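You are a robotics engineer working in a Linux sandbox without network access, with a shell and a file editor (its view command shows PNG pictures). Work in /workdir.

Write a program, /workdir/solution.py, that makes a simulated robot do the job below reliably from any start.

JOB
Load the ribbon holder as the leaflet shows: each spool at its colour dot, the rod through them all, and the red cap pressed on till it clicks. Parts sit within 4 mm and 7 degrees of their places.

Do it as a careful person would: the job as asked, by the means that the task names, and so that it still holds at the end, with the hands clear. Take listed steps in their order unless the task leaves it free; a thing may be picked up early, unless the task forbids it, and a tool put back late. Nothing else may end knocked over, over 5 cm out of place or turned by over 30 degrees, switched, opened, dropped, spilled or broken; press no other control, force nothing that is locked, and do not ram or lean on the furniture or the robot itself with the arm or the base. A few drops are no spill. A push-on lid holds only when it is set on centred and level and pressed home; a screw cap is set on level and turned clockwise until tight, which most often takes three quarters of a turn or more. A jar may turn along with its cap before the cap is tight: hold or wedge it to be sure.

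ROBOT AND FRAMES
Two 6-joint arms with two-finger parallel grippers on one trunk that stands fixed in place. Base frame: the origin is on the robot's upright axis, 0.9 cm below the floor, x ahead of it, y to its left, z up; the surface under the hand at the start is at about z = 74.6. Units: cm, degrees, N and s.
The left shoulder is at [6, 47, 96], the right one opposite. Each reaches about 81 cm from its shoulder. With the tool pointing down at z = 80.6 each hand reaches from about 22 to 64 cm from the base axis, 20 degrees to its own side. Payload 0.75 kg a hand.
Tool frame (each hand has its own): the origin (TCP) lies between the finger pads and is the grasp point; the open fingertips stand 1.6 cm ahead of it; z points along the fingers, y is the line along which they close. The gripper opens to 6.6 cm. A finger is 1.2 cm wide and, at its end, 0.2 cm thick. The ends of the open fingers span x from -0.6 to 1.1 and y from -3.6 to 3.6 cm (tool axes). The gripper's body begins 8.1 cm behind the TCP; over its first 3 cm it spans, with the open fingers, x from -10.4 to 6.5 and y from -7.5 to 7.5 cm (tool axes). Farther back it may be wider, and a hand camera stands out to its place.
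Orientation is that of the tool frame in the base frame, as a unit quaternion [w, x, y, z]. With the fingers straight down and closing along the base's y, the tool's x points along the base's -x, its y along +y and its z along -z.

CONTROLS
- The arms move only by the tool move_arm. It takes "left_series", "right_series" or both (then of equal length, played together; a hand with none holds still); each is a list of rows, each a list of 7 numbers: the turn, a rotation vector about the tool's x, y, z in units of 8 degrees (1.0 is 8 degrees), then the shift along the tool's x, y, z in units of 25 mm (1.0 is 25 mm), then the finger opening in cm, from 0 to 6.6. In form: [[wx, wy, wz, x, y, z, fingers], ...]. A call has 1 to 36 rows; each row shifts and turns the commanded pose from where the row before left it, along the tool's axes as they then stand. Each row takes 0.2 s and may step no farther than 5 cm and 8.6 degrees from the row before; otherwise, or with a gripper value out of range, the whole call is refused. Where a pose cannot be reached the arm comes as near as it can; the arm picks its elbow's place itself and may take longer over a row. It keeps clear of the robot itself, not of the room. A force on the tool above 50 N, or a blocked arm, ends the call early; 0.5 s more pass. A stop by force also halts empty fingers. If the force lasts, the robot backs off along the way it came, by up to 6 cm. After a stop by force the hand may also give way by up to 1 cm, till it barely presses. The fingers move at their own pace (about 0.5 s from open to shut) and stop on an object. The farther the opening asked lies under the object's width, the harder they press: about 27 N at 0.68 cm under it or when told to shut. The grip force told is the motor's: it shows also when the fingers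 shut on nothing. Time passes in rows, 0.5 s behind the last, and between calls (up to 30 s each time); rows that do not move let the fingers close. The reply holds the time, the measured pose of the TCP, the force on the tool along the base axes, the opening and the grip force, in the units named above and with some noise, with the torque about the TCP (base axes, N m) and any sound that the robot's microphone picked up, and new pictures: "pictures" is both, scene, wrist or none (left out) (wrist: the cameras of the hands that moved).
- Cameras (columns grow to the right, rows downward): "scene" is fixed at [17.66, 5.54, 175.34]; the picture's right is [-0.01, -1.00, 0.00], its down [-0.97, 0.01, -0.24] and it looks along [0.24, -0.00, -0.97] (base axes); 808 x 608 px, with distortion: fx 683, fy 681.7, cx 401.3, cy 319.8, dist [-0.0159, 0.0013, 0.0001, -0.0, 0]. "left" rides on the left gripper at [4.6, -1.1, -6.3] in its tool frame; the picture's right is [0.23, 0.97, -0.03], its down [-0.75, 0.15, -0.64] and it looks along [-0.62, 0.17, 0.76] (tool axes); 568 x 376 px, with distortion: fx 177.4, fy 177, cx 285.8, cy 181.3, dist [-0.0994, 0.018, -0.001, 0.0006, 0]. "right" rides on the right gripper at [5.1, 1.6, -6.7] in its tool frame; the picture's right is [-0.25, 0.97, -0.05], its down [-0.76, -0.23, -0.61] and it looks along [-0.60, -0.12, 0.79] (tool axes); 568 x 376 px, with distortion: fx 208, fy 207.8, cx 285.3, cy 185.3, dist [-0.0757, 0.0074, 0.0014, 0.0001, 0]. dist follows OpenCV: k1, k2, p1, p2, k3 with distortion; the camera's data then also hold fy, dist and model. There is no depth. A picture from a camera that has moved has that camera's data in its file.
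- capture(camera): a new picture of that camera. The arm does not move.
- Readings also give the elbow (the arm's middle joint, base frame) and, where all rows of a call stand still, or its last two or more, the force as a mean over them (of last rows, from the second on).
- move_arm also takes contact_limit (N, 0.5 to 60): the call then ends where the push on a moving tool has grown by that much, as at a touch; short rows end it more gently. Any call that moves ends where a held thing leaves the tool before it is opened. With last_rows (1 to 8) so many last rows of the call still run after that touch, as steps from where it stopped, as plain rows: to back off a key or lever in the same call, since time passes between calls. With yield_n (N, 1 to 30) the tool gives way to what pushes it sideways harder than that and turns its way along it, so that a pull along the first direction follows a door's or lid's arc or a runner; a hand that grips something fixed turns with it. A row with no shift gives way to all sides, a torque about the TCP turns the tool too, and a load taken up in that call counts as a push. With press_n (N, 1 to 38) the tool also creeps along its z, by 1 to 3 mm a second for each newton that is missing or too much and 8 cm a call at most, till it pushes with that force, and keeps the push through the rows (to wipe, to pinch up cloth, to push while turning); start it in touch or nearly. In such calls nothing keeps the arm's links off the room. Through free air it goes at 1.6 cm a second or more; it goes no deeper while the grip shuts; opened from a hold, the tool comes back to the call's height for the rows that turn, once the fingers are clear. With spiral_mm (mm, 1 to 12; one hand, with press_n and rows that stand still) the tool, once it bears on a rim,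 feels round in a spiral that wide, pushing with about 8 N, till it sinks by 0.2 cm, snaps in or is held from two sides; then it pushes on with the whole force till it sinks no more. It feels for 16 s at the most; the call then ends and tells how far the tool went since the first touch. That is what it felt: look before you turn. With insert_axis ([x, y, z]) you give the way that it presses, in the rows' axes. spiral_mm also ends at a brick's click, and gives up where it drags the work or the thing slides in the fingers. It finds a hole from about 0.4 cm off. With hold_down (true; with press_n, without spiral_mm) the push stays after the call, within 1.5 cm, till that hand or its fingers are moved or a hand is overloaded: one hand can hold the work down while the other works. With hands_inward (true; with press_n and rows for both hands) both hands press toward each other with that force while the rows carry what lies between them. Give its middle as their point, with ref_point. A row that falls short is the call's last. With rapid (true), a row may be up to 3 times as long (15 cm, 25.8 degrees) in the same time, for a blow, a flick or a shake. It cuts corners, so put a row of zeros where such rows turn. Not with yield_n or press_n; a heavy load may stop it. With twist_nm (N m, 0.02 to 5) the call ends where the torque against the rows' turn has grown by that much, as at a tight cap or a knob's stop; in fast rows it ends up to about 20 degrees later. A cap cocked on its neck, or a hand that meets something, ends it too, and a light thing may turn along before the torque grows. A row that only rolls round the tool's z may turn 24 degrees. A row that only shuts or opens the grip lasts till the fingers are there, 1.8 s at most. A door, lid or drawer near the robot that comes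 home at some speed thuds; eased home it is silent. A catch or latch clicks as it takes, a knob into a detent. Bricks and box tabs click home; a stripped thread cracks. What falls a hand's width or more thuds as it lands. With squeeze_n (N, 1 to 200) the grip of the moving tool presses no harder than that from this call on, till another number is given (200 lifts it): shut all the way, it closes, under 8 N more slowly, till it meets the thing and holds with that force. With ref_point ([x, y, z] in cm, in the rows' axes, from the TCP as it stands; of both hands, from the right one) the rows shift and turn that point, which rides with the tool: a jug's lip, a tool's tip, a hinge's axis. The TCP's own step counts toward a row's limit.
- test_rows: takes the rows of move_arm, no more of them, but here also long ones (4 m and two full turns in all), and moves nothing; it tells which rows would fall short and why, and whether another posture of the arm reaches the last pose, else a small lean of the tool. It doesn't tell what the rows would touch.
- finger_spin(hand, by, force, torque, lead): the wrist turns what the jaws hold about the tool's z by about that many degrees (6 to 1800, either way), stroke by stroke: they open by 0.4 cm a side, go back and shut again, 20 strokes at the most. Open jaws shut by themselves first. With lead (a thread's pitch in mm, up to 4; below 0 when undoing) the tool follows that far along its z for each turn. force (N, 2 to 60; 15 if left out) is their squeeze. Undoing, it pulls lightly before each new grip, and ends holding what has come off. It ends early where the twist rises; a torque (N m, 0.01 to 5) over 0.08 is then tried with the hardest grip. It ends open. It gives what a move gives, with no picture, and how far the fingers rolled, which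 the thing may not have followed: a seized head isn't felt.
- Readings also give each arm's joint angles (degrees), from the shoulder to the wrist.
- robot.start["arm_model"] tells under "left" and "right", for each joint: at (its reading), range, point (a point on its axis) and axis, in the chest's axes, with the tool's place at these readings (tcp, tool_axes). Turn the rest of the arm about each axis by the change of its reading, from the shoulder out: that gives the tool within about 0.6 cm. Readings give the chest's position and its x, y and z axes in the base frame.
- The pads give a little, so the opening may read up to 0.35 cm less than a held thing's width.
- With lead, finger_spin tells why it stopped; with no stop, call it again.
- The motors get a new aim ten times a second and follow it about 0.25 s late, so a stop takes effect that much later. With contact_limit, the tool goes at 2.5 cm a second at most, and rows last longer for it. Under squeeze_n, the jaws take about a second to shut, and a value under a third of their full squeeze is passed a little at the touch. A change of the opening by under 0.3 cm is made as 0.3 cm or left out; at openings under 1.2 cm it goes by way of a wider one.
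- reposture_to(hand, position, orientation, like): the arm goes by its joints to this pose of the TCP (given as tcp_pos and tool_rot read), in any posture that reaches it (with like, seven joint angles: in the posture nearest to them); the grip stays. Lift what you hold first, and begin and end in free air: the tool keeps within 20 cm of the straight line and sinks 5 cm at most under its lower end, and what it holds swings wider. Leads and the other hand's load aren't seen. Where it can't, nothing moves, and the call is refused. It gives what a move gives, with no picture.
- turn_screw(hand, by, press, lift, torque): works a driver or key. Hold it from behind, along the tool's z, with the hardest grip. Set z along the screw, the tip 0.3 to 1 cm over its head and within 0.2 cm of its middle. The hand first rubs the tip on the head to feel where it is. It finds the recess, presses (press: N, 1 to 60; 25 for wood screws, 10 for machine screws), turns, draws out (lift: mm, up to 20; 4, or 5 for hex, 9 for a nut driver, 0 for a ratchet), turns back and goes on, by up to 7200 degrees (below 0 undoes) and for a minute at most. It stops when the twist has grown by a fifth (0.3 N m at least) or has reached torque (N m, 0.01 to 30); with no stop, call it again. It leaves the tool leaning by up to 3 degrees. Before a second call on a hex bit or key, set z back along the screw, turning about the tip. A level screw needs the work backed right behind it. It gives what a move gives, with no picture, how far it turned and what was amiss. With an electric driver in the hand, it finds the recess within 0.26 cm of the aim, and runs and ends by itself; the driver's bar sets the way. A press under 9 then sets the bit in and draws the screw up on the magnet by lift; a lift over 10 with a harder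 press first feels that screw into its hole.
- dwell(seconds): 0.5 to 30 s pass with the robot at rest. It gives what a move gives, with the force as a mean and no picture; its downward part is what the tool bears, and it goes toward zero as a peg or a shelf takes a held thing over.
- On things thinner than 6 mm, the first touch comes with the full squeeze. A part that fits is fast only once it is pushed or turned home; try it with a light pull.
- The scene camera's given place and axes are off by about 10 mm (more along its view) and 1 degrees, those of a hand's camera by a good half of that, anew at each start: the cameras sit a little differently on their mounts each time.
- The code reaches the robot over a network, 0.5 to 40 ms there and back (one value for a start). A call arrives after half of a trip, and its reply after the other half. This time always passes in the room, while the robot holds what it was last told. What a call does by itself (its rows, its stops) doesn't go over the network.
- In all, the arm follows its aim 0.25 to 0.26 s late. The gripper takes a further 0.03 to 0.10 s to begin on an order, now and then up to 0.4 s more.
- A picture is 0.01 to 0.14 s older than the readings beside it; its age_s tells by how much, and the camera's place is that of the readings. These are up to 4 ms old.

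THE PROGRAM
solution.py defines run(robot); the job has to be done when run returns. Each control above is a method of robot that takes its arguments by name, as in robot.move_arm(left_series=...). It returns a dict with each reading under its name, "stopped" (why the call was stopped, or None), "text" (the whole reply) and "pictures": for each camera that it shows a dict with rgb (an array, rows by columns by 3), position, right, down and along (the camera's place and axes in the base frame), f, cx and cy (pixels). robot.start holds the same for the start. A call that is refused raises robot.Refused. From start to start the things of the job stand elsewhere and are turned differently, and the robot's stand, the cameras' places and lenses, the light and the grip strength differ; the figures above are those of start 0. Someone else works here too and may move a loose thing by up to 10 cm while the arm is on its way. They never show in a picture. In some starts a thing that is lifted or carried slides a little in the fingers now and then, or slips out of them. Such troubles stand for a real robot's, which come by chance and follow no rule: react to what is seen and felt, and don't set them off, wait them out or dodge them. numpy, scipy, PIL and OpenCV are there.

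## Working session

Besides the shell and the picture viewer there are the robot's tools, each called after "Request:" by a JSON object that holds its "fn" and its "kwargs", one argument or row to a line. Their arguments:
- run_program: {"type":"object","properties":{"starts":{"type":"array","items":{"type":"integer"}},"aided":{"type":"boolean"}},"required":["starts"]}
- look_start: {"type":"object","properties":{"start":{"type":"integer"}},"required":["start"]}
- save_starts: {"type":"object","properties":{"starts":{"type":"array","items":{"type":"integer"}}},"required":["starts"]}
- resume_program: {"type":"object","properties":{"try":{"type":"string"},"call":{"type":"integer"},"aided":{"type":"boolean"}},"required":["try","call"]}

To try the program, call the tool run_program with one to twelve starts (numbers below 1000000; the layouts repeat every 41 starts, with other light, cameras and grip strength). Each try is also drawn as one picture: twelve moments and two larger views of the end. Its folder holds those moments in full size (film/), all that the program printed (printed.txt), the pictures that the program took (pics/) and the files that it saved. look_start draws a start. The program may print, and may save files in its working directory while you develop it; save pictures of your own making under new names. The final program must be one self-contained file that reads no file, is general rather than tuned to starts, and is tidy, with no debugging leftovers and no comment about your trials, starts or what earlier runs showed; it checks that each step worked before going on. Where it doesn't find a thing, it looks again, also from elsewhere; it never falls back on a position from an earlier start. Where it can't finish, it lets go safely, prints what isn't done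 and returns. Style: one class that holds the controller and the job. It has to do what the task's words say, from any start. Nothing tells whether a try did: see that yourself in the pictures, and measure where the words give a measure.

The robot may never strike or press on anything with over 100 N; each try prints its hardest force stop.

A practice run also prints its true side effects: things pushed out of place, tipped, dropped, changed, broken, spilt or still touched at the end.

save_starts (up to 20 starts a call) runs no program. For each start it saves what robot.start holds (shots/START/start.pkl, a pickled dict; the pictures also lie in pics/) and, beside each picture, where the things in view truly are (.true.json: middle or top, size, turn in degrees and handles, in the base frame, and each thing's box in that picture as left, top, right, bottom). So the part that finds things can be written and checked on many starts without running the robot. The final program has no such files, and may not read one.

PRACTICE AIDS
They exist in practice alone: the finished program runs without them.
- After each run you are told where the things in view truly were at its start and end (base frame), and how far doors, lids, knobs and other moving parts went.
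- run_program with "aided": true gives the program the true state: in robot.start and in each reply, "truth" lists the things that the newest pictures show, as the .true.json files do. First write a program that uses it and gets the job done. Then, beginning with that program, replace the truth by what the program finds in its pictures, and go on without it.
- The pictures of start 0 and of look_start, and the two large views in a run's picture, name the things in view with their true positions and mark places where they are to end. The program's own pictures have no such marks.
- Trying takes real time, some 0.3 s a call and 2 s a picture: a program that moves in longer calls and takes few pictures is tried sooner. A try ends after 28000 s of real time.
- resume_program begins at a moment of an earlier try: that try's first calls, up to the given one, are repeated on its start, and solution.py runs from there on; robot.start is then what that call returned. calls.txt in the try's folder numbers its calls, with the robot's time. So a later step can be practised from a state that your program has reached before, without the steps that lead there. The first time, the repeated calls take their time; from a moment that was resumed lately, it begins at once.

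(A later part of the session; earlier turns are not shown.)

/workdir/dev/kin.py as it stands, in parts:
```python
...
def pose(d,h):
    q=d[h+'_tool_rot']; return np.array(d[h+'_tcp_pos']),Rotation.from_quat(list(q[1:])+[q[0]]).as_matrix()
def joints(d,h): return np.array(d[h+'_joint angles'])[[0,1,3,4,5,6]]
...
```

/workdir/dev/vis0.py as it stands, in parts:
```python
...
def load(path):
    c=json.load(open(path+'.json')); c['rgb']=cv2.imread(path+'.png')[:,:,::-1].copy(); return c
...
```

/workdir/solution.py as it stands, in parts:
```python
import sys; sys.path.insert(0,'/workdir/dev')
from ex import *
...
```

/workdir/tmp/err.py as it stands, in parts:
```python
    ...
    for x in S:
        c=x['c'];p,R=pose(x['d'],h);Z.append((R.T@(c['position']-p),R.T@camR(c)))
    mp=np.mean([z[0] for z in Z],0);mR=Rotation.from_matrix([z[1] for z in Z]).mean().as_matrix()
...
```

```bash
cd /workdir && cat > dev/p1_geom.py <<'E'
"""Loads the ribbon holder: five spools at their dots, the rod through them, the cap on the rod.

Lengths are in cm and angles in degrees.  A pose is a 4 x 4 matrix in the base frame.  Every part has its
axis along its own x, which runs from the knob's end to the cap's end in the finished holder.
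"""
from itertools import permutations, product
from types import SimpleNamespace

import cv2
import numpy as np
from scipy import ndimage
from scipy.optimize import least_squares
from scipy.spatial import ConvexHull
from scipy.spatial.transform import Rotation

# ---------------------------------------------------------------- poses

X, Y, Z = np.eye(3)
inverse = np.linalg.inv


def length(vectors):
    return np.linalg.norm(vectors, axis=-1)


def unit(vectors):
    return vectors / np.maximum(length(vectors), 1e-9)[..., None]


def shift(vector):
    pose = np.eye(4)
    pose[:3, 3] = vector
    return pose


def turn(vector):
    pose = np.eye(4)
    pose[:3, :3] = cv2.Rodrigues(np.radians(vector))[0]
    return pose


def carry(pose, points):
    return np.asarray(points) @ pose[:3, :3].T + pose[:3, 3]


def stepped(pose, step):
    """The pose after a step [turn, shift] along its own axes."""
    return pose @ shift(step[3:6]) @ turn(step[:3])


def step_between(first, second):
    change = inverse(first) @ second
    return np.r_[Rotation.from_matrix(change[:3, :3]).as_rotvec(degrees=True), change[:3, 3]]


def bearing(vector):
    return np.degrees(np.arctan2(vector[1], vector[0]))


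def angle(first, second):
    return np.degrees(np.arccos(np.clip(unit(first) @ unit(second), -1, 1)))


def aimed(place, axis, up=Z):
    """The pose at a place with its x along an axis and its z as near to `up` as can be."""
    pose = shift(place)
    across = unit(np.cross(up, axis))
    pose[:3, :3] = np.c_[unit(axis), across, np.cross(unit(axis), across)]
    return pose


def tool(place, heading, lean, roll=0):
    """A hand's pose.  A lean over 0 points the fingers toward the heading, with the camera's side down."""
    return shift(place) @ turn(heading * Z) @ turn(roll * X) @ turn((180 - lean) * Y)


def grid(reach, spacing):
    return np.array(list(product(*[np.arange(-round(r / spacing), round(r / spacing) + 1) * spacing for r in reach])))


# ---------------------------------------------------------------- arms

SIDE = {'left': 1, 'right': -1}
UPPER_ARM, FOREARM, HAND, CRANK = 30.585, 30.0, 19.98, 11.23
JOINT_LOW = np.array([-170, -100, 22, -170, -101, -171])
JOINT_HIGH = np.array([170, 68, 170, 170, 122, 171])
OPEN = 6.6


def shoulder(hand):
    return np.array([6.0, 47.0 * SIDE[hand], 96.0])


def pose_of_joints(hand, joints):
    side = -SIDE[hand]
    elbow = shift(shoulder(hand)) @ turn(side * joints[0] * Z) @ turn((joints[1] + CRANK) * Y) @ shift(UPPER_ARM * Z)
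    wrist = elbow @ turn((joints[2] - CRANK - 90) * Y) @ shift(FOREARM * X)
    wrist = wrist @ turn(side * joints[3] * X) @ turn(joints[4] * Y) @ turn(side * joints[5] * X)
    return wrist @ shift(HAND * X) @ turn(90 * Y)


def joints_of_pose(hand, pose):
    """The joint angles for a pose of the hand.  Beyond the arm's reach the elbow comes out straight."""
    wrist = carry(pose, -HAND * Z) - shoulder(hand)
    span = min(length(wrist), UPPER_ARM + FOREARM - 1e-6)
    inner = np.degrees(np.arccos((UPPER_ARM ** 2 + FOREARM ** 2 - span ** 2) / (2 * UPPER_ARM * FOREARM)))
    slope = angle(wrist, Z) - np.degrees(np.arccos((UPPER_ARM ** 2 + span ** 2 - FOREARM ** 2) / (2 * UPPER_ARM * span)))
    rest = turn((inner - slope - 90) * Y) @ turn(-bearing(wrist) * Z) @ pose @ turn(-90 * Y)
    side = -SIDE[hand]
    return np.array([side * bearing(wrist), slope - CRANK, 180 - inner + CRANK,
                     side * bearing([-rest[2, 0], rest[1, 0]]), angle(rest[:3, 0], X),
                     side * bearing([rest[0, 2], rest[0, 1]])])


def leeway(hand, pose):
    """By how many degrees the joints stay inside their ranges at this pose."""
    joints = joints_of_pose(hand, pose)
    return min((joints - JOINT_LOW).min(), (JOINT_HIGH - joints).min())


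E
cat > dev/p2_shapes.py <<'E'
# ---------------------------------------------------------------- shapes

RED, GREEN, BLUE, YELLOW, BLACK, WHITE, WOOD, BOARD = range(8)
COLOURS = {RED: 'red', GREEN: 'green', BLUE: 'blue', YELLOW: 'yellow', BLACK: 'black'}
OUTLINE, PAINTED, RIDGE = range(3)

# Sizes of the parts at scale 1; the scales along and across their axes are measured.
BASE = np.array([7.6, 3.64, 1.07])
WALL_IN, WALL_OUT, WALL_SIDE, WALL_TOP = 6.09, 7.065, 2.32, 5.82
PITCH, DIVIDER_SIDE, DIVIDER_TOP = 2.484, 2.2, 2.43
DOT_Y, DOT_RADIUS, HOLE_Z, SEAT_Z = -2.95, 0.49, 3.92, 3.82
SPOOL_RADIUS, SPOOL_HALF, RING_RADIUS, BORE_RADIUS = 2.593, 1.056, 1.56, 0.8
ROD_LENGTH, ROD_RADIUS, KNOB_HALF, KNOB_RADIUS = 17.616, 0.39, 0.95, 1.059
CAP_HALF, CAP_RADIUS = 1.056, 1.059
ROD_REST_Z, CAP_REST_Z, BOARD_THICKNESS = 2.1, 1.62, 0.6
FINGERTIP = 1.6


def edge(points, face, other, paint, kind=OUTLINE, radius=0.0):
    """Samples of an edge between two faces, a row each: point, both normals, rounding, paint and kind."""
    return np.hstack([*np.broadcast_arrays(points, face, other), np.tile([radius, paint, kind], (len(points), 1))])


def spokes(count):
    angles = (np.arange(count) + 0.5) * 2 * np.pi / count
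    return np.outer(np.cos(angles), Y) + np.outer(np.sin(angles), Z)


def shape(edges=(), corners=(), paint=WOOD):
    """Edges to look for in a picture, and convex solids (planes, paint) that hide what lies behind them."""
    solids = [(np.unique(ConvexHull(points).equations.round(6), axis=0), paint) for points in corners]
    return SimpleNamespace(edges=np.vstack([np.empty((0, 12)), *edges]), solids=solids)


def joined(*shapes):
    return SimpleNamespace(edges=np.vstack([s.edges for s in shapes]), solids=sum((s.solids for s in shapes), []))


def box(low, high, counts=(0, 0, 0), radius=0.0, margin=0.25):
    middle, half = np.add(low, high) / 2, abs(np.subtract(high, low)) / 2
    edges = []
    for axis, first, second in product(range(3), (-1, 1), (-1, 1)):
        along, face, other = np.roll(np.eye(3), -axis, 0) * [[1], [first], [second]]
        line = np.outer(np.linspace(-1, 1, counts[axis]), along * (half - margin))
        edges.append(edge(middle + (face + other) * (half - radius) + line, face, other, WOOD, radius=radius))
    return shape(edges, [middle + (half - radius / 3) * list(product((-1, 1), repeat=3))])


def drum(start, end, radius, paint, rounding, around, along):
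    axis = np.outer(np.linspace(start + rounding, end - rounding, along), X)
    edges = [edge(axis, first * Y, second * Z, paint, radius=radius) for first, second in product((-1, 1), repeat=2)]
    for x, face in ((start + rounding, -X), (end - rounding, X)):
        edges.append(edge(x * X + (radius - rounding) * spokes(around), face, spokes(around), paint, radius=rounding))
    rim = (radius - rounding / 3) * spokes(20)
    return shape(edges, [np.vstack([rim + (start + rounding / 3) * X, rim + (end - rounding / 3) * X])], paint)


def dot_place(slot):
    return np.array([(slot - 2) * PITCH, DOT_Y, BASE[2]])


def holder_shape(order=()):
    parts = [box(BASE * [-1, -1, 0], BASE, (46, 20, 0), margin=0.6), box((-WALL_IN, -DIVIDER_SIDE, 0), (WALL_IN, DIVIDER_SIDE, 1.6))]
    for end in (-1, 1):
        parts.append(box((end * WALL_IN, -WALL_SIDE, 0.8), (end * WALL_OUT, WALL_SIDE, WALL_TOP), (3, 20, 14), 0.115))
    for x in np.arange(-1.5, 2) * PITCH:
        parts.append(box((x - 0.1, -DIVIDER_SIDE, 0), (x + 0.1, DIVIDER_SIDE, DIVIDER_TOP - 0.05)))
        parts.append(shape([edge(np.linspace([x, -1.9, DIVIDER_TOP], [x, 1.9, DIVIDER_TOP], 12), Z, X, WOOD, RIDGE)]))
    flat = np.roll(spokes(12), -1, 1)
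    parts.append(shape([edge(dot_place(slot) + DOT_RADIUS * flat, Z, flat, colour, PAINTED) for slot, colour in enumerate(order)]))
    return joined(*parts)


def spool_shape(colour):
    rings = [edge(SPOOL_HALF * face + abs(radius) * spokes(count), face, np.sign(radius) * spokes(count), WHITE, PAINTED)
             for face in (X, -X) for radius, count in ((RING_RADIUS, 36), (-BORE_RADIUS, 16))]
    return joined(drum(-SPOOL_HALF, SPOOL_HALF, SPOOL_RADIUS, colour, 0.03, 72, 0), shape(rings))


def finger_shape(opening):
    """Both fingers, in the tool's frame."""
    edges, corners = [], []
    for side in (-1, 1):
        def point(x, y, back):
            return np.array([x, side * (opening / 2 + y), FINGERTIP - back])
        edges += [edge(np.linspace(point(-0.2, 0, 0), point(0.2, 0, 0), 8), Z, -side * Y, BLACK),
                  edge(np.linspace(point(-0.42, 0, 0.3), point(-0.9, 0, 2.5), 12), -X, -side * Y, BLACK),
                  edge(np.linspace(point(0.42, 0.25, 0.3), point(0.9, 0.8, 2.5), 12), X, side * Y, BLACK)]
    return shape(edges, corners, BLACK)


ROD = joined(drum(-KNOB_HALF, KNOB_HALF, KNOB_RADIUS, WOOD, 0.25, 28, 8),
             drum(0, ROD_LENGTH - KNOB_HALF, ROD_RADIUS, WOOD, 0.2, 10, 48))
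CAP = drum(-CAP_HALF, CAP_HALF, CAP_RADIUS, RED, 0.2, 36, 14)

E
cat > dev/p3_vision.py <<'E'
# ---------------------------------------------------------------- pictures

# Each paint's range of hues, as log(red / blue) and log(green / the others), taken from the board's hue.
HUES = np.array([[[0.75, -0.25], [1.6, -0.75]], [[0.2, 0.22], [0.0, 0.8]], [[-0.3, -0.1], [-1.2, -0.2]],
                 [[1.25, 0.25], [2.4, 0.7]], [[0.3, 0.0], [0.42, 0.02]], [[0.3, 0.0], [0.42, 0.02]],
                 [[0.6, 0.03], [1.1, 0.08]], [[-0.03, 0.0], [0.05, 0.0]]], np.float32)


def tones(rgb):
    red, green, blue = np.log(cv2.GaussianBlur(rgb.astype(np.float32), (0, 0), 0.8) + 12).transpose(2, 0, 1)
    return np.dstack([red - blue, green - (red + blue) / 2, (red + green + blue) / 3])


def board_hue(rgb):
    """The bluest hue that fills a fair part of the picture; it tells the camera's colour cast."""
    tone = tones(rgb).reshape(-1, 3)
    hues = tone[(abs(tone[:, 1]) < 0.2) & (tone[:, 2] > 4), :2]
    counts, bins = np.histogram(hues[:, 0], 100, (-0.8, 0.2))
    share = ndimage.uniform_filter1d(counts / len(tone), 5) * 5
    peak = bins[np.argmax((share > 0.012) & (share == ndimage.maximum_filter1d(share, 25)))]
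    return np.median(hues[np.argsort(abs(hues[:, 0] - peak))[:len(tone) // 80]], 0)


def make_view(picture, pose, cast):
    """A picture with its camera's pose, in linear light, and how much each pixel looks like each paint."""
    tone = tones(picture['rgb'])
    hue = tone[..., :2] - np.float32(cast)
    gaps = []
    for start, end in HUES:
        part = np.clip((hue - start) @ (end - start) / length(end - start) ** 2, 0, 1)
        gaps.append(length(hue - start - part[..., None] * (end - start)))
    paints = np.exp((np.min(gaps, 0) - gaps) / 0.05)
    on_board = gaps[BOARD] <= max(0.05, gaps[BOARD].min())
    brightness = tone[..., 2] - np.percentile(tone[..., 2][on_board], 65)
    paints[WHITE] *= np.clip(0.5 + (brightness - 0.05) / 0.2, 0, 1)
    paints[BLACK] -= paints[WHITE]
    return SimpleNamespace(pose=pose, paints=paints / paints.sum(0), hue=hue, brightness=brightness,
                           light=(picture['rgb'].astype(np.float32) / 255) ** 2.2, blinds=[],
                           focal=np.array([picture['f'], picture.get('fy', picture['f'])]),
                           centre=np.array([picture['cx'], picture['cy']]), dist=picture.get('dist', [0] * 5))


def project(view, points):
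    """Where points show in a view; those behind the camera land far outside."""
    x, y, depth = np.moveaxis(carry(inverse(view.pose), points), -1, 0)
    x, y = x / np.maximum(depth, 1e-3), y / np.maximum(depth, 1e-3)
    k1, k2, p1, p2, _ = view.dist
    square = np.minimum(x * x + y * y, 4)
    radial = 1 + k1 * square + k2 * square ** 2
    bent = np.stack([x * radial + 2 * p1 * x * y + p2 * (square + 2 * x * x),
                     y * radial + 2 * p2 * x * y + p1 * (square + 2 * y * y)], -1)
    return np.where(((depth > 0.5) & (square < 4))[..., None], bent * view.focal + view.centre, -1e4)


def sample(image, pixels):
    flat = pixels.reshape(-1, pixels.shape[-2], 2).astype(np.float32)
    parts = [cv2.remap(image, flat[i:i + 30000], None, cv2.INTER_LINEAR) for i in range(0, len(flat), 30000)]
    return np.concatenate(parts).reshape(pixels.shape[:-1] + image.shape[2:])


def likeness(view, paint, pixels):
    """How much the view looks like a paint (or a paint for each pixel) at these pixels; 0 outside it."""
    column, row = np.moveaxis(np.rint(pixels).astype(int), -1, 0)
    rows, columns = view.brightness.shape
    within = (row >= 0) & (row < rows) & (column >= 0) & (column < columns)
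    return view.paints[paint, row * within, column * within] * within


def placed(form, pose):
    return [(planes @ inverse(pose), paint) for planes, paint in form.solids]


def entry(planes, eye, points):
    """Where the rays from the eye (0) through the points (1) enter a solid; infinite where they miss it."""
    rate = (points - eye) @ planes[:, :3].T
    reach = -(planes[:, :3] @ eye + planes[:, 3]) / np.where(abs(rate) < 1e-9, 1e-9, rate)
    first, last = np.where(rate < 0, reach, 0).max(-1), np.where(rate >= 0, reach, np.inf).min(-1)
    return np.where(first < last, first, np.inf)


def in_sight(view, points, solids=()):
    pixels = project(view, points)
    seen = ((pixels > 4) & (pixels < np.subtract(view.brightness.shape[::-1], 5))).all(-1)
    for planes, _ in [*view.blinds, *solids]:
        seen &= entry(planes, view.pose[:3, 3], points) > 1
    return seen


def outline(view, form, pose, solids=()):
    """The edges that a shape at a pose shows in a view: points (its own frame), pixels, normals, paints, kinds."""
    core, face, other, (radius, paint, kind) = *np.split(form.edges[:, :9], 3, 1), form.edges[:, 9:].T
    eye = view.pose[:3, 3]
    sight = carry(inverse(pose), eye) - core
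    along = unit(np.cross(face, other))
    normal = unit(np.cross(along, sight))
    normal *= np.sign((normal * (face + other)).sum(1))[:, None]
    toward = sight - along * (sight * along).sum(1)[:, None]
    normal = unit(normal + toward * (radius / length(toward) ** 2)[:, None])
    facing = (unit(sight) * face).sum(1)
    rim = kind == OUTLINE
    shown = np.where(rim, facing * (sight * other).sum(1) < 0, facing > 0.25)
    normal = np.where(rim[:, None], normal, other)
    points = core + radius[:, None] * normal
    beside = carry(pose, points + 0.12 * normal + 0.03 * face * ~rim[:, None])
    shown &= in_sight(view, carry(pose, points), solids)
    for planes, backdrop in [*placed(form, pose), *solids]:
        shown &= entry(planes, eye, beside) > np.where(rim & (paint == backdrop), 1e9, 1)
    pixels = project(view, carry(pose, points))
    across = unit(project(view, carry(pose, points + 0.01 * along)) - pixels)[:, ::-1] * [-1, 1]
    across *= np.sign(((project(view, carry(pose, points + 0.01 * normal)) - pixels) * across).sum(1))[:, None]
    return points[shown], pixels[shown], across[shown], paint[shown].astype(int), kind[shown]


def search(view, form, pose, shifts, solids=(), gap=2.5):
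    """The pose, among these shifts, where the view shows the shape's paints inside its outline and not outside."""
    points, _, across, paint, _ = outline(view, form, pose, solids)
    pixels = project(view, carry(pose, points) + shifts[:, None])
    scores = (likeness(view, paint, pixels - gap * across) - likeness(view, paint, pixels + gap * across)).sum(1)
    scores = scores / max(len(points), 1) - 0.01 * length(shifts)
    return shift(shifts[scores.argmax()]) @ pose, scores.max()


def find_edges(view, pixels, across, paint, kind, reach):
    """How far along its normal each sample's edge lies, to a fraction of a pixel, and whether there is one."""
    steps = np.arange(-reach - 3, reach + 3.1, 0.5)
    lines = pixels[:, None] + steps[:, None] * across[:, None]
    aside = (across[:, ::-1] * [-1, 1])[:, None]
    light = sum(sample(view.light, lines + k * aside) for k in (-1, 0, 1)) / 3
    like = likeness(view, paint[:, None], lines)
    slope = length(ndimage.gaussian_filter1d(light, 1.6, 1, 1, mode='nearest'))
    crest = -2 * ndimage.gaussian_filter1d(length(light), 2.8, 1, 2, mode='nearest')
    ridge = (kind == RIDGE)[:, None]
    signal = np.where(ridge, crest, slope)
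    fitting = np.where(ridge, like, np.roll(like, 5, 1) - np.roll(like, -5, 1))
    peaks = (signal >= np.roll(signal, 1, 1)) & (signal >= np.roll(signal, -1, 1)) & (abs(steps) <= reach)
    contrast = signal / (length(light) + 0.02)
    score = (peaks & (fitting > 0.2) & (contrast > 0.015)) * fitting * np.sqrt(abs(contrast)) * np.exp(-(steps / reach) ** 2 / 2)
    rows, best = np.arange(len(pixels)), score.argmax(1)
    before, top, after = (signal[rows, best + k] for k in (-1, 0, 1))
    return steps[best] + 0.25 * (before - after) / np.minimum(before - 2 * top + after, -1e-9), score[rows, best] > 0


def fit(views, form, guess, spread, solids=(), reaches=(8, 5, 3, 2), start=None):
    """Fits a shape's pose to the edges in some views.

    `spread` tells how far the guess may be off: turns and shifts along its own axes and, if there is a seventh
    figure, a stretch along its x.  Gives the pose, the count of samples that found their edge, and their share.
    """
    def varied(step):
        return stepped(guess, step) @ np.diag([1 + sum(step[6:]), 1, 1, 1])

    def misses(step):
        return np.concatenate([((project(view, carry(varied(step), points)) - pixels) * across).sum(1)
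                               for view, points, pixels, across in matches])

    step = np.zeros(len(spread))
    if start is not None:
        step[:6] = step_between(guess, start)
    for reach in reaches:
        matches, sought = [], 0
        for view in views:
            points, pixels, across, paint, kind = outline(view, form, varied(step), solids)
            sought += len(points)
            if len(points):
                offset, found = find_edges(view, pixels, across, paint, kind, reach)
                matches.append((view, points[found], (pixels + offset[:, None] * across)[found], across[found]))
        if sum(len(match[1]) for match in matches) < 8:
            return SimpleNamespace(pose=guess, count=0, share=0.0)
        for _ in range(4):
            miss = misses(step)
            slopes = np.array([misses(step + 1e-3 * change) - miss for change in np.diag(spread)]) * 1e3
            weighted = slopes / (1 + (4 * miss / reach) ** 2) / (reach / 2) ** 2
            step -= spread * np.linalg.solve(weighted @ slopes.T + np.eye(len(step)), weighted @ miss + step / spread)
    count = int((abs(misses(step)) < 1).sum())
    return SimpleNamespace(pose=varied(step), count=count, share=count / sought)


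E
cat > dev/build.sh <<'E'
#!/bin/sh
cd /workdir/dev && cat p[0-9]_*.py > job.py
E
chmod +x dev/build.sh; dev/build.sh
cat > dev/dbg.py <<'E'
import sys,json,pickle,os
sys.path.insert(0,'/workdir/dev')
from job import *
import job
np.set_printoptions(precision=2,suppress=True,linewidth=200)
def campose(c):
    T=shift(c['position']);T[:3,:3]=Rotation.from_matrix(np.array([c['right'],c['down'],c['along']]).T).as_matrix();return T
def readpose(d,h):
    q=d[h+'_tool_rot'];T=shift(d[h+'_tcp_pos']);T[:3,:3]=Rotation.from_quat(list(q[1:])+[q[0]]).as_matrix();return T
def start(st): return pickle.load(open(f'/workdir/shots/{st}/start.pkl','rb'))
def truth(st):
    T={}
    for h in('left','right','scene'):
        for t in json.load(open(f'/workdir/shots/{st}/pics/000_{h}.true.json'))['things']: T[t['name']]=t
    return T
def draw(view,items,solids=(),size=(440,300),k=None,text='',gam=.8,centre=None):
    """items: [(form,pose)]"""
    O=[outline(view,f,p,solids) for f,p in items];U=np.vstack([o[1] for o in O]+[np.empty((0,2))])
    H,W=view.brightness.shape
    if len(U)==0: U=np.array([[0,0],[W,H]])
    c=(U.min(0)+U.max(0))/2 if centre is None else np.array(centre,float)
    if k is None: k=min(6,(np.array(size)/(U.max(0)-U.min(0)+24)).min())
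    o=c-np.array(size)/2/k
    im=cv2.warpAffine((255*view.light[:,:,::-1]**(gam/2.2)).astype(np.uint8),np.array([[k,0,-k*o[0]],[0,k,-k*o[1]]]),size,flags=cv2.INTER_CUBIC)
    for pts,px,ac,pa,ki in O:
        if not len(px): continue
        off,ok=find_edges(view,px,ac,pa,ki,2)
        for u,f,g in zip(px,off,ok): cv2.circle(im,tuple(np.rint((u-o)*k).astype(int).tolist()),1,(0,255,0) if g and abs(f)<1 else (0,0,255),-1)
    cv2.putText(im,text,(3,13),0,.45,(0,0,0),3);cv2.putText(im,text,(3,13),0,.45,(0,255,255),1)
    return im
def sheet(ims,cols=4,path='/workdir/tmp/v.png'):
    ims=list(ims)
    while len(ims)%cols: ims.append(ims[0]*0)
    cv2.imwrite(path,np.vstack([np.hstack(ims[i:i+cols]) for i in range(0,len(ims),cols)]))
E
cat > tmp/t.py <<'E'
import sys;sys.path.insert(0,'dev')
from dbg import *
import time,kin
for st in range(40):
    d=start(st);T=truth(st);b=T['blue project board']
    B=shift([*b['centre'][:2],b['foot_top_z'][0]+.6])@turn(b['yaw']*Z);P=carry(B,grid((30,12,0),1))
    for h in('left','right','scene'):
        c=d['pictures'][h];t0=time.time();cast=board_hue(c['rgb']);v=make_view(c,campose(c),cast);dt=time.time()-t0
        u=project(v,P)[in_sight(v,P)]
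        fr=likeness(v,BOARD,u).mean() if len(u) else -1
        if fr<.45: print(st,h,cast,round(float(fr),2),len(u),round(dt,2),v.paints[BOARD].mean())
        if h!='scene' and st<2:
            q=kin.joints(d,h);print(step_between(pose_of_joints(h,q),readpose(d,h)),joints_of_pose(h,pose_of_joints(h,q))-q)
E
OMP_NUM_THREADS=1 python tmp/t.py
```

```text
[-0.03 -0.14  0.03  0.   -0.04 -0.01] [-0. -0.  0. -0.  0. -0.]
[ 0.02 -0.02 -0.03 -0.01 -0.    0.01] [ 0. -0.  0. -0.  0. -0.]
[-0.06 -0.07 -0.06 -0.07  0.01  0.03] [-0. -0.  0. -0. -0. -0.]
[-0.07 -0.07  0.09  0.   -0.01 -0.06] [ 0.  0. -0. -0.  0. -0.]
14 left [-0.24 -0.01] 0.45 1377 0.06 0.16423918
```

```bash
cd /workdir && cat > tmp/fing.py <<'E'
import sys;sys.path.insert(0,'dev')
from dbg import *
from scipy.sparse import lil_matrix
def fshape(g,opening=6.6):
    edges=[]
    for side,(zt,xa,xb,xc,yc,xd,yd) in zip((-1,1),g.reshape(2,7)):
        pt=lambda x,y,b:np.array([x,side*(opening/2+y),FINGERTIP-b])
        edges+=[edge(np.linspace(pt(-.2,0,zt),pt(.2,0,zt),8),Z,-side*Y,BLACK),
          edge(np.linspace(pt(xa,0,.4),pt(xb,0,3),14),-X,-side*Y,BLACK),
          edge(np.linspace(pt(xc,yc,.4),pt(xd,yd,3),14),X,side*Y,BLACK)]
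        for e in edges[-3:]:
            t=unit(e[-1,:3]-e[0,:3])
            for k in(3,6): e[:,k:k+3]=unit(e[:,k:k+3]-np.outer(e[:,k:k+3]@t,t))
    return shape(edges)
g0=np.tile([0,-.42,-.9,.42,.3,.9,.9],2);g=g0.copy()
V=[]
for st in range(40):
    d=start(st)
    for h in SIDE:
        c=d['pictures'][h];V.append(make_view(c,inverse(readpose(d,h))@campose(c),board_hue(c['rgb'])));V[-1].name=f'{st}{h}'
for it in range(3):
    F=fshape(g);R=[]
    for v in V:
        if it<2: p,s=search(v,F,np.eye(4),grid((1.5,1.5,1.5),.15));v.p=p;v.s=s
        r=fit([v],F,np.eye(4),np.array([.01,.01,.01,1,1,1]),start=v.p,reaches=(5,3,2));v.r=r;v.p=r.pose
        pts,px,ac,pa,ki=outline(v,F,r.pose);off,ok=find_edges(v,px,ac,pa,ki,5 if it==0 else 3)
        idx=[np.argmin(length(F.edges[:,:3]-p)) for p in pts]
        v.m=(np.array(idx)[ok],(px+off[:,None]*ac)[ok],ac[ok])
    W=[v for v in V if len(v.m[0])>45]
    def res(x):
        E=fshape(x[:14]).edges[:,:3];out=[(x[:14]-g0)/.3]
        for v,t in zip(W,x[14:].reshape(-1,6)):
            M=v.pose@turn(t[3:])@inverse(v.pose)
            out+=[((project(v,carry(M,E[v.m[0]]+t[:3]))-v.m[1])*v.m[2]).sum(1)/.5,t/[.5,.5,.5,.4,.4,.4]]
        return np.concatenate(out)
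    x=np.r_[g,np.concatenate([np.r_[v.p[:3,3],0,0,0] for v in W])];S=lil_matrix((len(res(x)),len(x)));S[:,:14]=1;k=14
    for i,v in enumerate(W): n=len(v.m[0])+6;S[k:k+n,14+6*i:20+6*i]=1;k+=n
    s=least_squares(res,x,jac_sparsity=S,loss='soft_l1',max_nfev=30,x_scale='jac');g=s.x[:14];t=s.x[14:].reshape(-1,6)
    print(it,len(W),np.round(g.reshape(2,7),3).tolist(),np.median(abs(s.fun))*.5,t.mean(0),t.std(0),abs(t).max(0))
print([(v.name,round(float(v.s),2),v.r.count) for v in V if v.r.count<55])
print(np.array([v.pose[:3,:3].T@x[:3] for v,x in zip(W,t)]).std(0))
sheet([draw(v,[(F,v.r.pose)],text=v.name) for v in sorted(V,key=lambda v:v.r.count)[:12]])
E
rm -f tmp/v.png; time OMP_NUM_THREADS=1 python tmp/fing.py
```

```text
0 76 [[-0.2, -0.322, -0.791, 0.963, 0.215, 1.599, 0.93], [0.084, -0.085, -0.557, 1.007, 0.208, 1.608, 0.994]] 0.12964676908011352 [-0.02 -0.15  0.01 -0.27 -0.17 -0.03] [0.44 0.35 0.57 0.75 0.94 0.74] [0.99 0.95 1.4  3.32 2.29 3.19]
1 80 [[-0.392, -0.431, -0.868, 0.968, 0.258, 1.637, 0.963], [-0.132, -0.251, -0.687, 1.011, 0.204, 1.671, 0.939]] 0.10460500310086607 [ 0.04 -0.14 -0.18 -0.37 -0.14 -0.06] [0.46 0.38 0.55 0.64 1.67 0.62] [1.52 0.91 1.17 2.22 3.36 1.37]
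2 80 [[-0.533, -0.425, -0.862, 1.036, 0.286, 1.708, 0.982], [-0.335, -0.282, -0.716, 1.083, 0.21, 1.751, 0.927]] 0.1047942629884957 [ 0.02 -0.13 -0.34 -0.39 -0.15 -0.03] [0.46 0.39 0.55 0.66 1.77 0.65] [1.51 0.9  1.32 2.32 3.61 1.37]
[('0left', 0.91, 51), ('0right', 0.8, 43), ('1left', 0.75, 33), ('1right', 0.91, 42), ('2left', 0.71, 39), ('4right', 0.85, 47), ('5left', 0.85, 51), ('6right', 0.82, 44), ('7left', 0.78, 44), ('8right', 0.86, 50), ('9left', 0.81, 52), ('9right', 0.93, 45), ('11left', 0.68, 54), ('11right', 0.9, 41), ('12left', 0.8, 43), ('12right', 0.88, 50), ('13right', 0.85, 54), ('14left', 0.82, 35), ('14right', 0.79, 54), ('15right', 0.8, 37), ('16left', 0.85, 48), ('16right', 0.91, 47), ('17left', 0.84, 43), ('17right', 0.78, 54), ('20left', 0.76, 41), ('20right', 0.93, 52), ('21right', 0.95, 54), ('22left', 0.87, 47), ('22right', 0.9, 49), ('23left', 0.92, 48), ('24left', 0.8, 48), ('26left', 0.95, 48), ('26right', 0.87, 53), ('27right', 0.83, 52), ('28left', 0.85, 45), ('30right', 0.82, 35), ('32left', 0.81, 50), ('32right', 0.82, 41), ('33left', 0.67, 53), ('33right', 0.87, 38), ('34right', 0.91, 52), ('35left', 0.8, 43), ('36left', 0.87, 51), ('37right', 0.87, 43), ('38right', 0.86, 52), ('39right', 0.78, 34)]
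[0.37 0.33 0.64]
real	0m28.120s
user	0m26.486s
sys	0m1.615s
```

View /workdir/tmp/v.png

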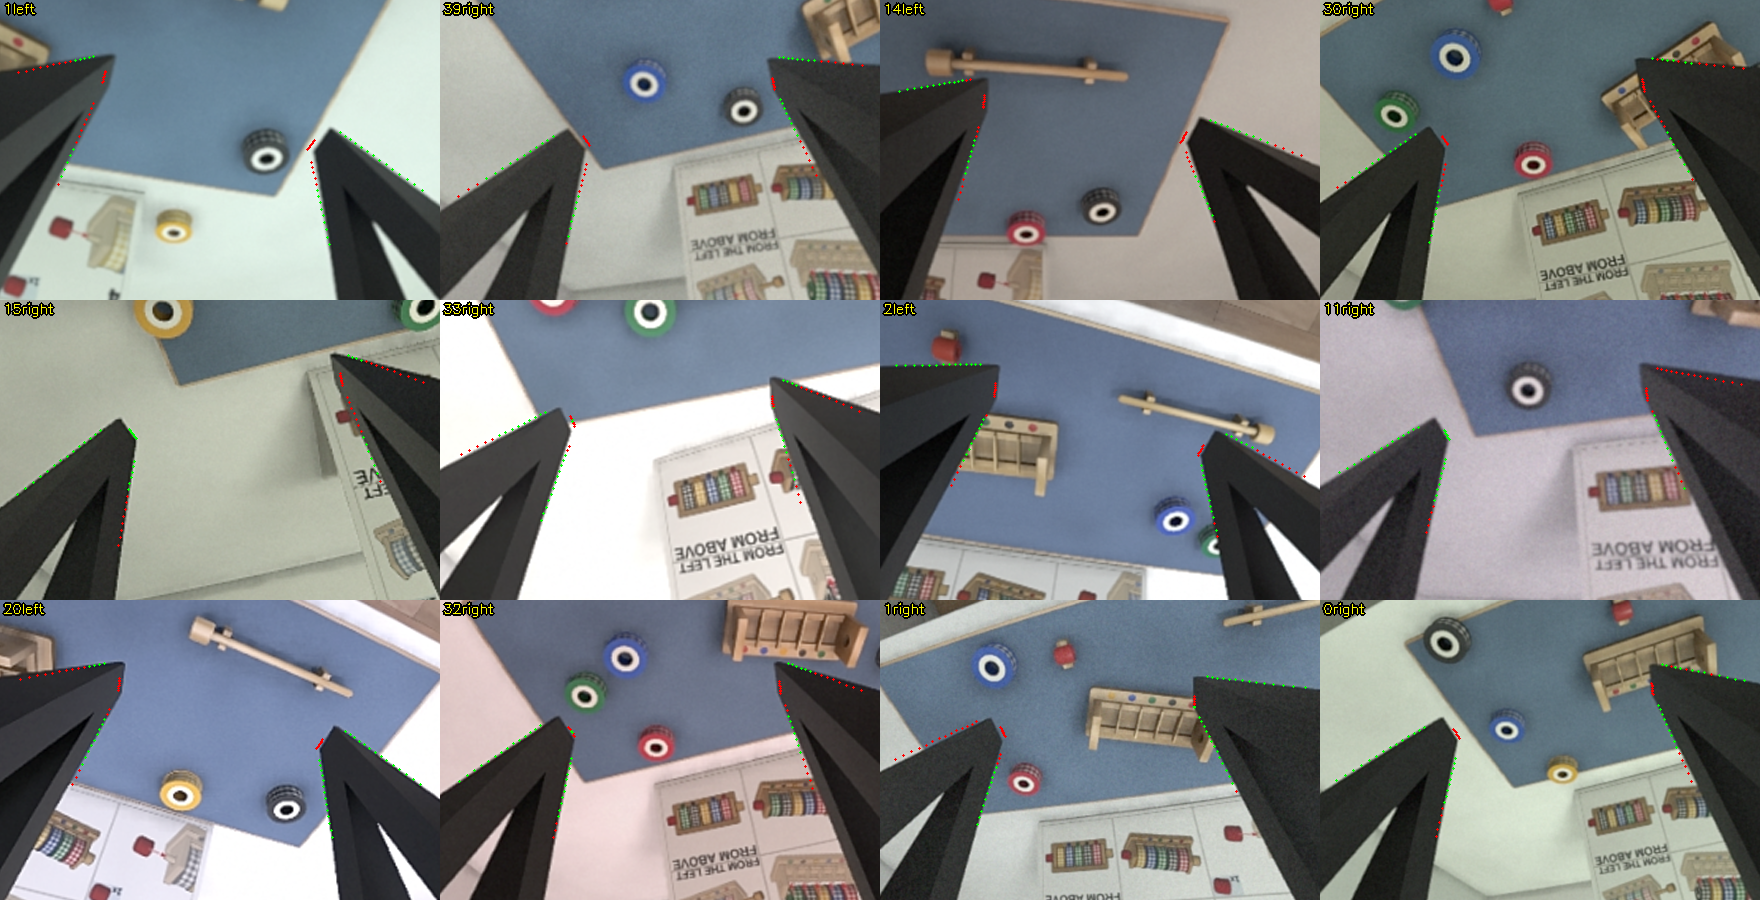

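```bash
cd /workdir && cat > tmp/fing.py <<'E'
import sys;sys.path.insert(0,'dev')
from dbg import *
def fshape(g,opening=6.6):
    edges=[]
    for side,(zt,yt,xa,ya,xb,yb,xc,yc,xd,yd) in zip((-1,1),g.reshape(2,10)):
        pt=lambda x,y,b:np.array([x,side*(opening/2+y),FINGERTIP-b])
        edges+=[edge(np.linspace(pt(-.05,yt,zt),pt(.55,yt,zt),10),Z,-side*Y,BLACK),
          edge(np.linspace(pt(xa,ya,.4),pt(xb,yb,3),14),-X,-side*Y,BLACK),
          edge(np.linspace(pt(xc,yc,.4),pt(xd,yd,3),14),X,side*Y,BLACK)]
        for e in edges[-3:]:
            t=unit(e[-1,:3]-e[0,:3])
            for k in(3,6): e[:,k:k+3]=unit(e[:,k:k+3]-np.outer(e[:,k:k+3]@t,t))
    return shape(edges)
g0=np.tile([0,0,-.3,0,-.75,0,.96,.22,1.6,.95],2);g=g0.copy()
V=[]
for st in range(40):
    d=start(st)
    for h in SIDE:
        c=d['pictures'][h];V.append(make_view(c,inverse(readpose(d,h))@campose(c),board_hue(c['rgb'])));V[-1].name=f'{st}{h}';V[-1].g=d[h+'_gripper_width']
print(set(v.g for v in V))
for it in range(3):
    F=fshape(g);R=[]
    for v in V:
        if it<2: p,s=search(v,F,np.eye(4),grid((1.5,1.5,1.5),.15));v.p=p;v.s=s
        r=fit([v],F,np.eye(4),np.array([.4,.4,.4,1,1,1]),start=v.p,reaches=(5,3,2));v.r=r;v.p=r.pose
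        pts,px,ac,pa,ki=outline(v,F,r.pose);off,ok=find_edges(v,px,ac,pa,ki,5 if it==0 else 3)
        idx=[np.argmin(length(F.edges[:,:3]-p)) for p in pts]
        v.m=(np.array(idx)[ok],(px+off[:,None]*ac)[ok],ac[ok])
    W=[v for v in V if len(v.m[0])>45]
    def res(E,v,t):
        M=v.pose@turn(t[3:])@inverse(v.pose)
        return np.r_[((project(v,carry(M,E[v.m[0]]+t[:3]))-v.m[1])*v.m[2]).sum(1)/.7,t/[.5,.5,.5,.4,.4,.4]]
    t=np.array([np.r_[v.p[:3,3],0,0,0] for v in W]);N=20+6*len(W)
    for _ in range(8):
        A=np.zeros((N,N));b=np.zeros(N);pw=np.tile([1e4,1e1]+[10]*8,2);A[:20,:20]=np.diag(pw);b[:20]=(g-g0)*pw
        E=fshape(g).edges[:,:3];Es=[fshape(g+1e-4*e).edges[:,:3] for e in np.eye(20)];al=[]
        for i,v in enumerate(W):
            r=res(E,v,t[i]);J=np.array([res(e,v,t[i])-r for e in Es]+[res(E,v,t[i]+1e-4*e)-r for e in np.eye(6)])*1e4
            w=1/(1+(r*2)**2);w[-6:]=1;ix=np.r_[:20,20+6*i:26+6*i];A[np.ix_(ix,ix)]+=J*w@J.T;b[ix]+=J*w@r;al+=list(r[:-6])
        dx=-np.linalg.solve(A,b);g=g+dx[:20];t=t+dx[20:].reshape(-1,6)
    print(it,len(W),np.round(g.reshape(2,10),3).tolist(),np.median(np.abs(al))*.7,'\n',t[::2].mean(0),t[1::2].mean(0),t.std(0),abs(t).max(0))
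print([(v.name,round(float(v.s),2),v.r.count) for v in V if v.r.count<60])
print(np.array([v.pose[:3,:3].T@x[:3] for v,x in zip(W,t)]).std(0))
for k in(0,1): P=np.array([v.pose[:3,3]-x[:3] for v,x in zip(W,t)])[k::2];print(P.mean(0),P.std(0),P.min(0),P.max(0))
sheet([draw(v,[(F,v.r.pose)],text=v.name) for v in sorted(V,key=lambda v:v.r.count)[:8]])
E
rm -f tmp/v.png; time OMP_NUM_THREADS=1 python tmp/fing.py
```

```text
{6.59, 6.6, 6.61}
0 80 [[0.001, 0.04, -0.19, 0.066, -1.05, 0.283, 1.002, 0.382, 1.55, 1.418], [0.002, -0.149, -0.192, -0.124, -1.051, 0.096, 0.998, 0.185, 1.541, 1.242]] 0.07071101068116215 
 [ 0.08 -0.02 -0.19 -0.02 -0.02  0.06] [-0.1  -0.03 -0.05 -0.01  0.02 -0.06] [0.51 0.34 0.55 0.16 0.13 0.35] [1.56 0.8  1.11 0.42 0.3  0.9 ]
1 80 [[0.001, 0.037, -0.186, 0.068, -1.105, 0.316, 1.009, 0.388, 1.539, 1.482], [0.003, -0.15, -0.195, -0.119, -1.115, 0.136, 0.998, 0.211, 1.529, 1.314]] 0.07057028945485266 
 [ 0.07 -0.02 -0.18 -0.02 -0.02  0.06] [-0.11 -0.04 -0.05 -0.02  0.02 -0.06] [0.51 0.34 0.55 0.17 0.14 0.34] [1.47 0.81 1.11 0.46 0.35 0.81]
2 80 [[0.001, 0.04, -0.188, 0.071, -1.109, 0.32, 1.007, 0.395, 1.537, 1.485], [0.003, -0.15, -0.195, -0.119, -1.117, 0.137, 1.0, 0.206, 1.53, 1.311]] 0.06954901620047696 
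 [ 0.07 -0.02 -0.19 -0.02 -0.02  0.06] [-0.11 -0.03 -0.05 -0.01  0.01 -0.05] [0.51 0.34 0.55 0.17 0.14 0.36] [1.56 0.81 1.11 0.46 0.34 0.92]
[]
[0.34 0.39 0.65]
[ 4.91 -1.35 -6.37] [0.55 0.53 0.57] [ 3.85 -2.37 -7.92] [ 5.85 -0.39 -5.46]
[ 5.09  1.36 -6.43] [0.58 0.51 0.6 ] [ 4.    0.11 -7.55] [ 6.32  2.34 -5.34]
real	0m21.058s
user	0m18.973s
sys	0m1.991s
```

```bash
cd /workdir && sed -i 's/in zip((-1,1),g.reshape(2,10))/in zip((-1,1),[g[:10],g[:10]])/' tmp/fing.py && OMP_NUM_THREADS=1 python tmp/fing.py | tail -6
python - <<'E'
import re
s=open('/workdir/dev/p2_shapes.py').read()
a=s.index('def finger_shape');b=s.index('ROD = joined')
s=s[:a]+'''def finger_shape(opening):
    """Both fingers, in the tool's frame: the edges that the hand's camera sees, and a generous hull."""
    lines = [([-0.05, -0.05, 1.6], [0.75, -0.05, 1.6], Z, -Y), ([-0.19, -0.025, 1.2], [-1.11, 0.23, -1.4], -X, -Y),
             ([1.0, 0.3, 1.2], [1.535, 1.4, -1.4], X, Y)]
    hull = [[-0.15, -0.15, 1.7], [1.05, -0.15, 1.7], [1.1, 0.2, 1.7], [-2.6, 0.45, -5.4], [2.0, 0.4, -5.4],
            [2.6, 3.1, -5.4], [-2.6, 3.1, -5.4]]
    edges, corners = [], []
    for mirror in ([1, 1, 1], [1, -1, 1]):
        for start, end, *faces in lines:
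            along = unit(np.subtract(end, start))
            faces = [unit(face - along * (face @ along)) * mirror for face in faces]
            edges.append(edge((np.linspace(start, end, 14) + opening / 2 * Y) * mirror, *faces, BLACK))
        corners.append((hull + opening / 2 * Y) * mirror)
    return shape(edges, corners, BLACK)


'''+s[b:]
open('/workdir/dev/p2_shapes.py','w').write(s)
E
dev/build.sh; cat > tmp/t.py <<'E'
import sys;sys.path.insert(0,'dev')
from dbg import *
L=pickle.load(open('runs/005_start13/log.pkl','rb'));d0=L[0][3];cast={h:board_hue(c['rgb']) for h,c in d0['pictures'].items()};mount={}
for h in SIDE:
    c=d0['pictures'][h];v=make_view(c,inverse(readpose(d0,h))@campose(c),cast[h]);F=shape([finger_shape(6.6).edges])
    p,s=search(v,F,np.eye(4),grid((1.6,1.2,1.6),.16));r=fit([v],F,np.eye(4),np.array([.2,.2,.2,1,1,1]),start=p,reaches=(5,3,2));mount[h]=inverse(r.pose)@v.pose;print(r.count,r.pose[:3,3])
ims=[]
for tag,h,q,d in L:
    if tag=='fing':
        g=d[h+'_gripper_width'];v=make_view(d['pictures'][h],mount[h],cast[h]);S=finger_shape(g);F=shape([S.edges])
        r=fit([v],F,np.eye(4),np.array([.01,.01,.01,1,1,1]),reaches=(5,3,2));print(h,g,r.count,r.pose[:3,3])
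        im=draw(v,[(F,np.eye(4))],size=(568,376),k=1,centre=(284,188),text=f'{h} {g}')
        P=carry(v.pose,(grid((2.2,1.5,0),.006)+Z)*30);u=project(v,P);m=np.zeros((376,568),np.uint8)
        hid=in_sight(v,P)&~in_sight(v,P,S.solids);ui=np.rint(u[hid]).astype(int);m[ui[:,1],ui[:,0]]=1;m=cv2.morphologyEx(m,cv2.MORPH_CLOSE,np.ones((3,3)))
        cv2.drawContours(im,cv2.findContours(m,0,1)[0],-1,(255,0,255),1);ims.append(im)
sheet(ims,3)
E
rm -f tmp/v.png; OMP_NUM_THREADS=1 python tmp/t.py
```

```text
2 80 [[0.004, -0.051, -0.205, -0.02, -1.129, 0.234, 0.99, 0.306, 1.519, 1.409], [0.0, 0.0, -0.3, 0.0, -0.75, 0.0, 0.96, 0.22, 1.6, 0.95]] 0.06969998206949594 
 [ 0.08 -0.11 -0.18 -0.01 -0.07  0.07] [-0.1  -0.12 -0.03 -0.02 -0.03 -0.04] [0.51 0.34 0.55 0.17 0.14 0.35] [1.57 0.86 1.1  0.46 0.35 0.9 ]
[]
[0.34 0.39 0.65]
[ 4.9  -1.26 -6.38] [0.56 0.53 0.58] [ 3.84 -2.29 -7.93] [ 5.85 -0.3  -5.46]
[ 5.08  1.45 -6.45] [0.59 0.51 0.6 ] [ 3.99  0.2  -7.56] [ 6.31  2.43 -5.36]
83 [ 0.14  0.38 -0.33]
79 [-0.2  -0.72 -0.66]
left 6.59 79 [ 0.01 -0.   -0.01]
left 5.18 81 [ 0.04 -0.01 -0.08]
left 3.49 80 [ 0.08 -0.03 -0.15]
left 2.11 70 [ 0.19 -0.07 -0.35]
left 0.0 28 [-0.04  0.   -0.02]
left 6.56 77 [-0.01  0.    0.01]
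right 6.59 81 [0.   0.   0.01]
right 5.18 77 [ 0.03  0.01 -0.04]
right 3.49 84 [ 0.07  0.03 -0.1 ]
right 2.11 70 [ 0.12  0.05 -0.19]
right 0.0 28 [-0.04  0.   -0.02]
right 6.59 78 [-0.01  0.    0.02]
```

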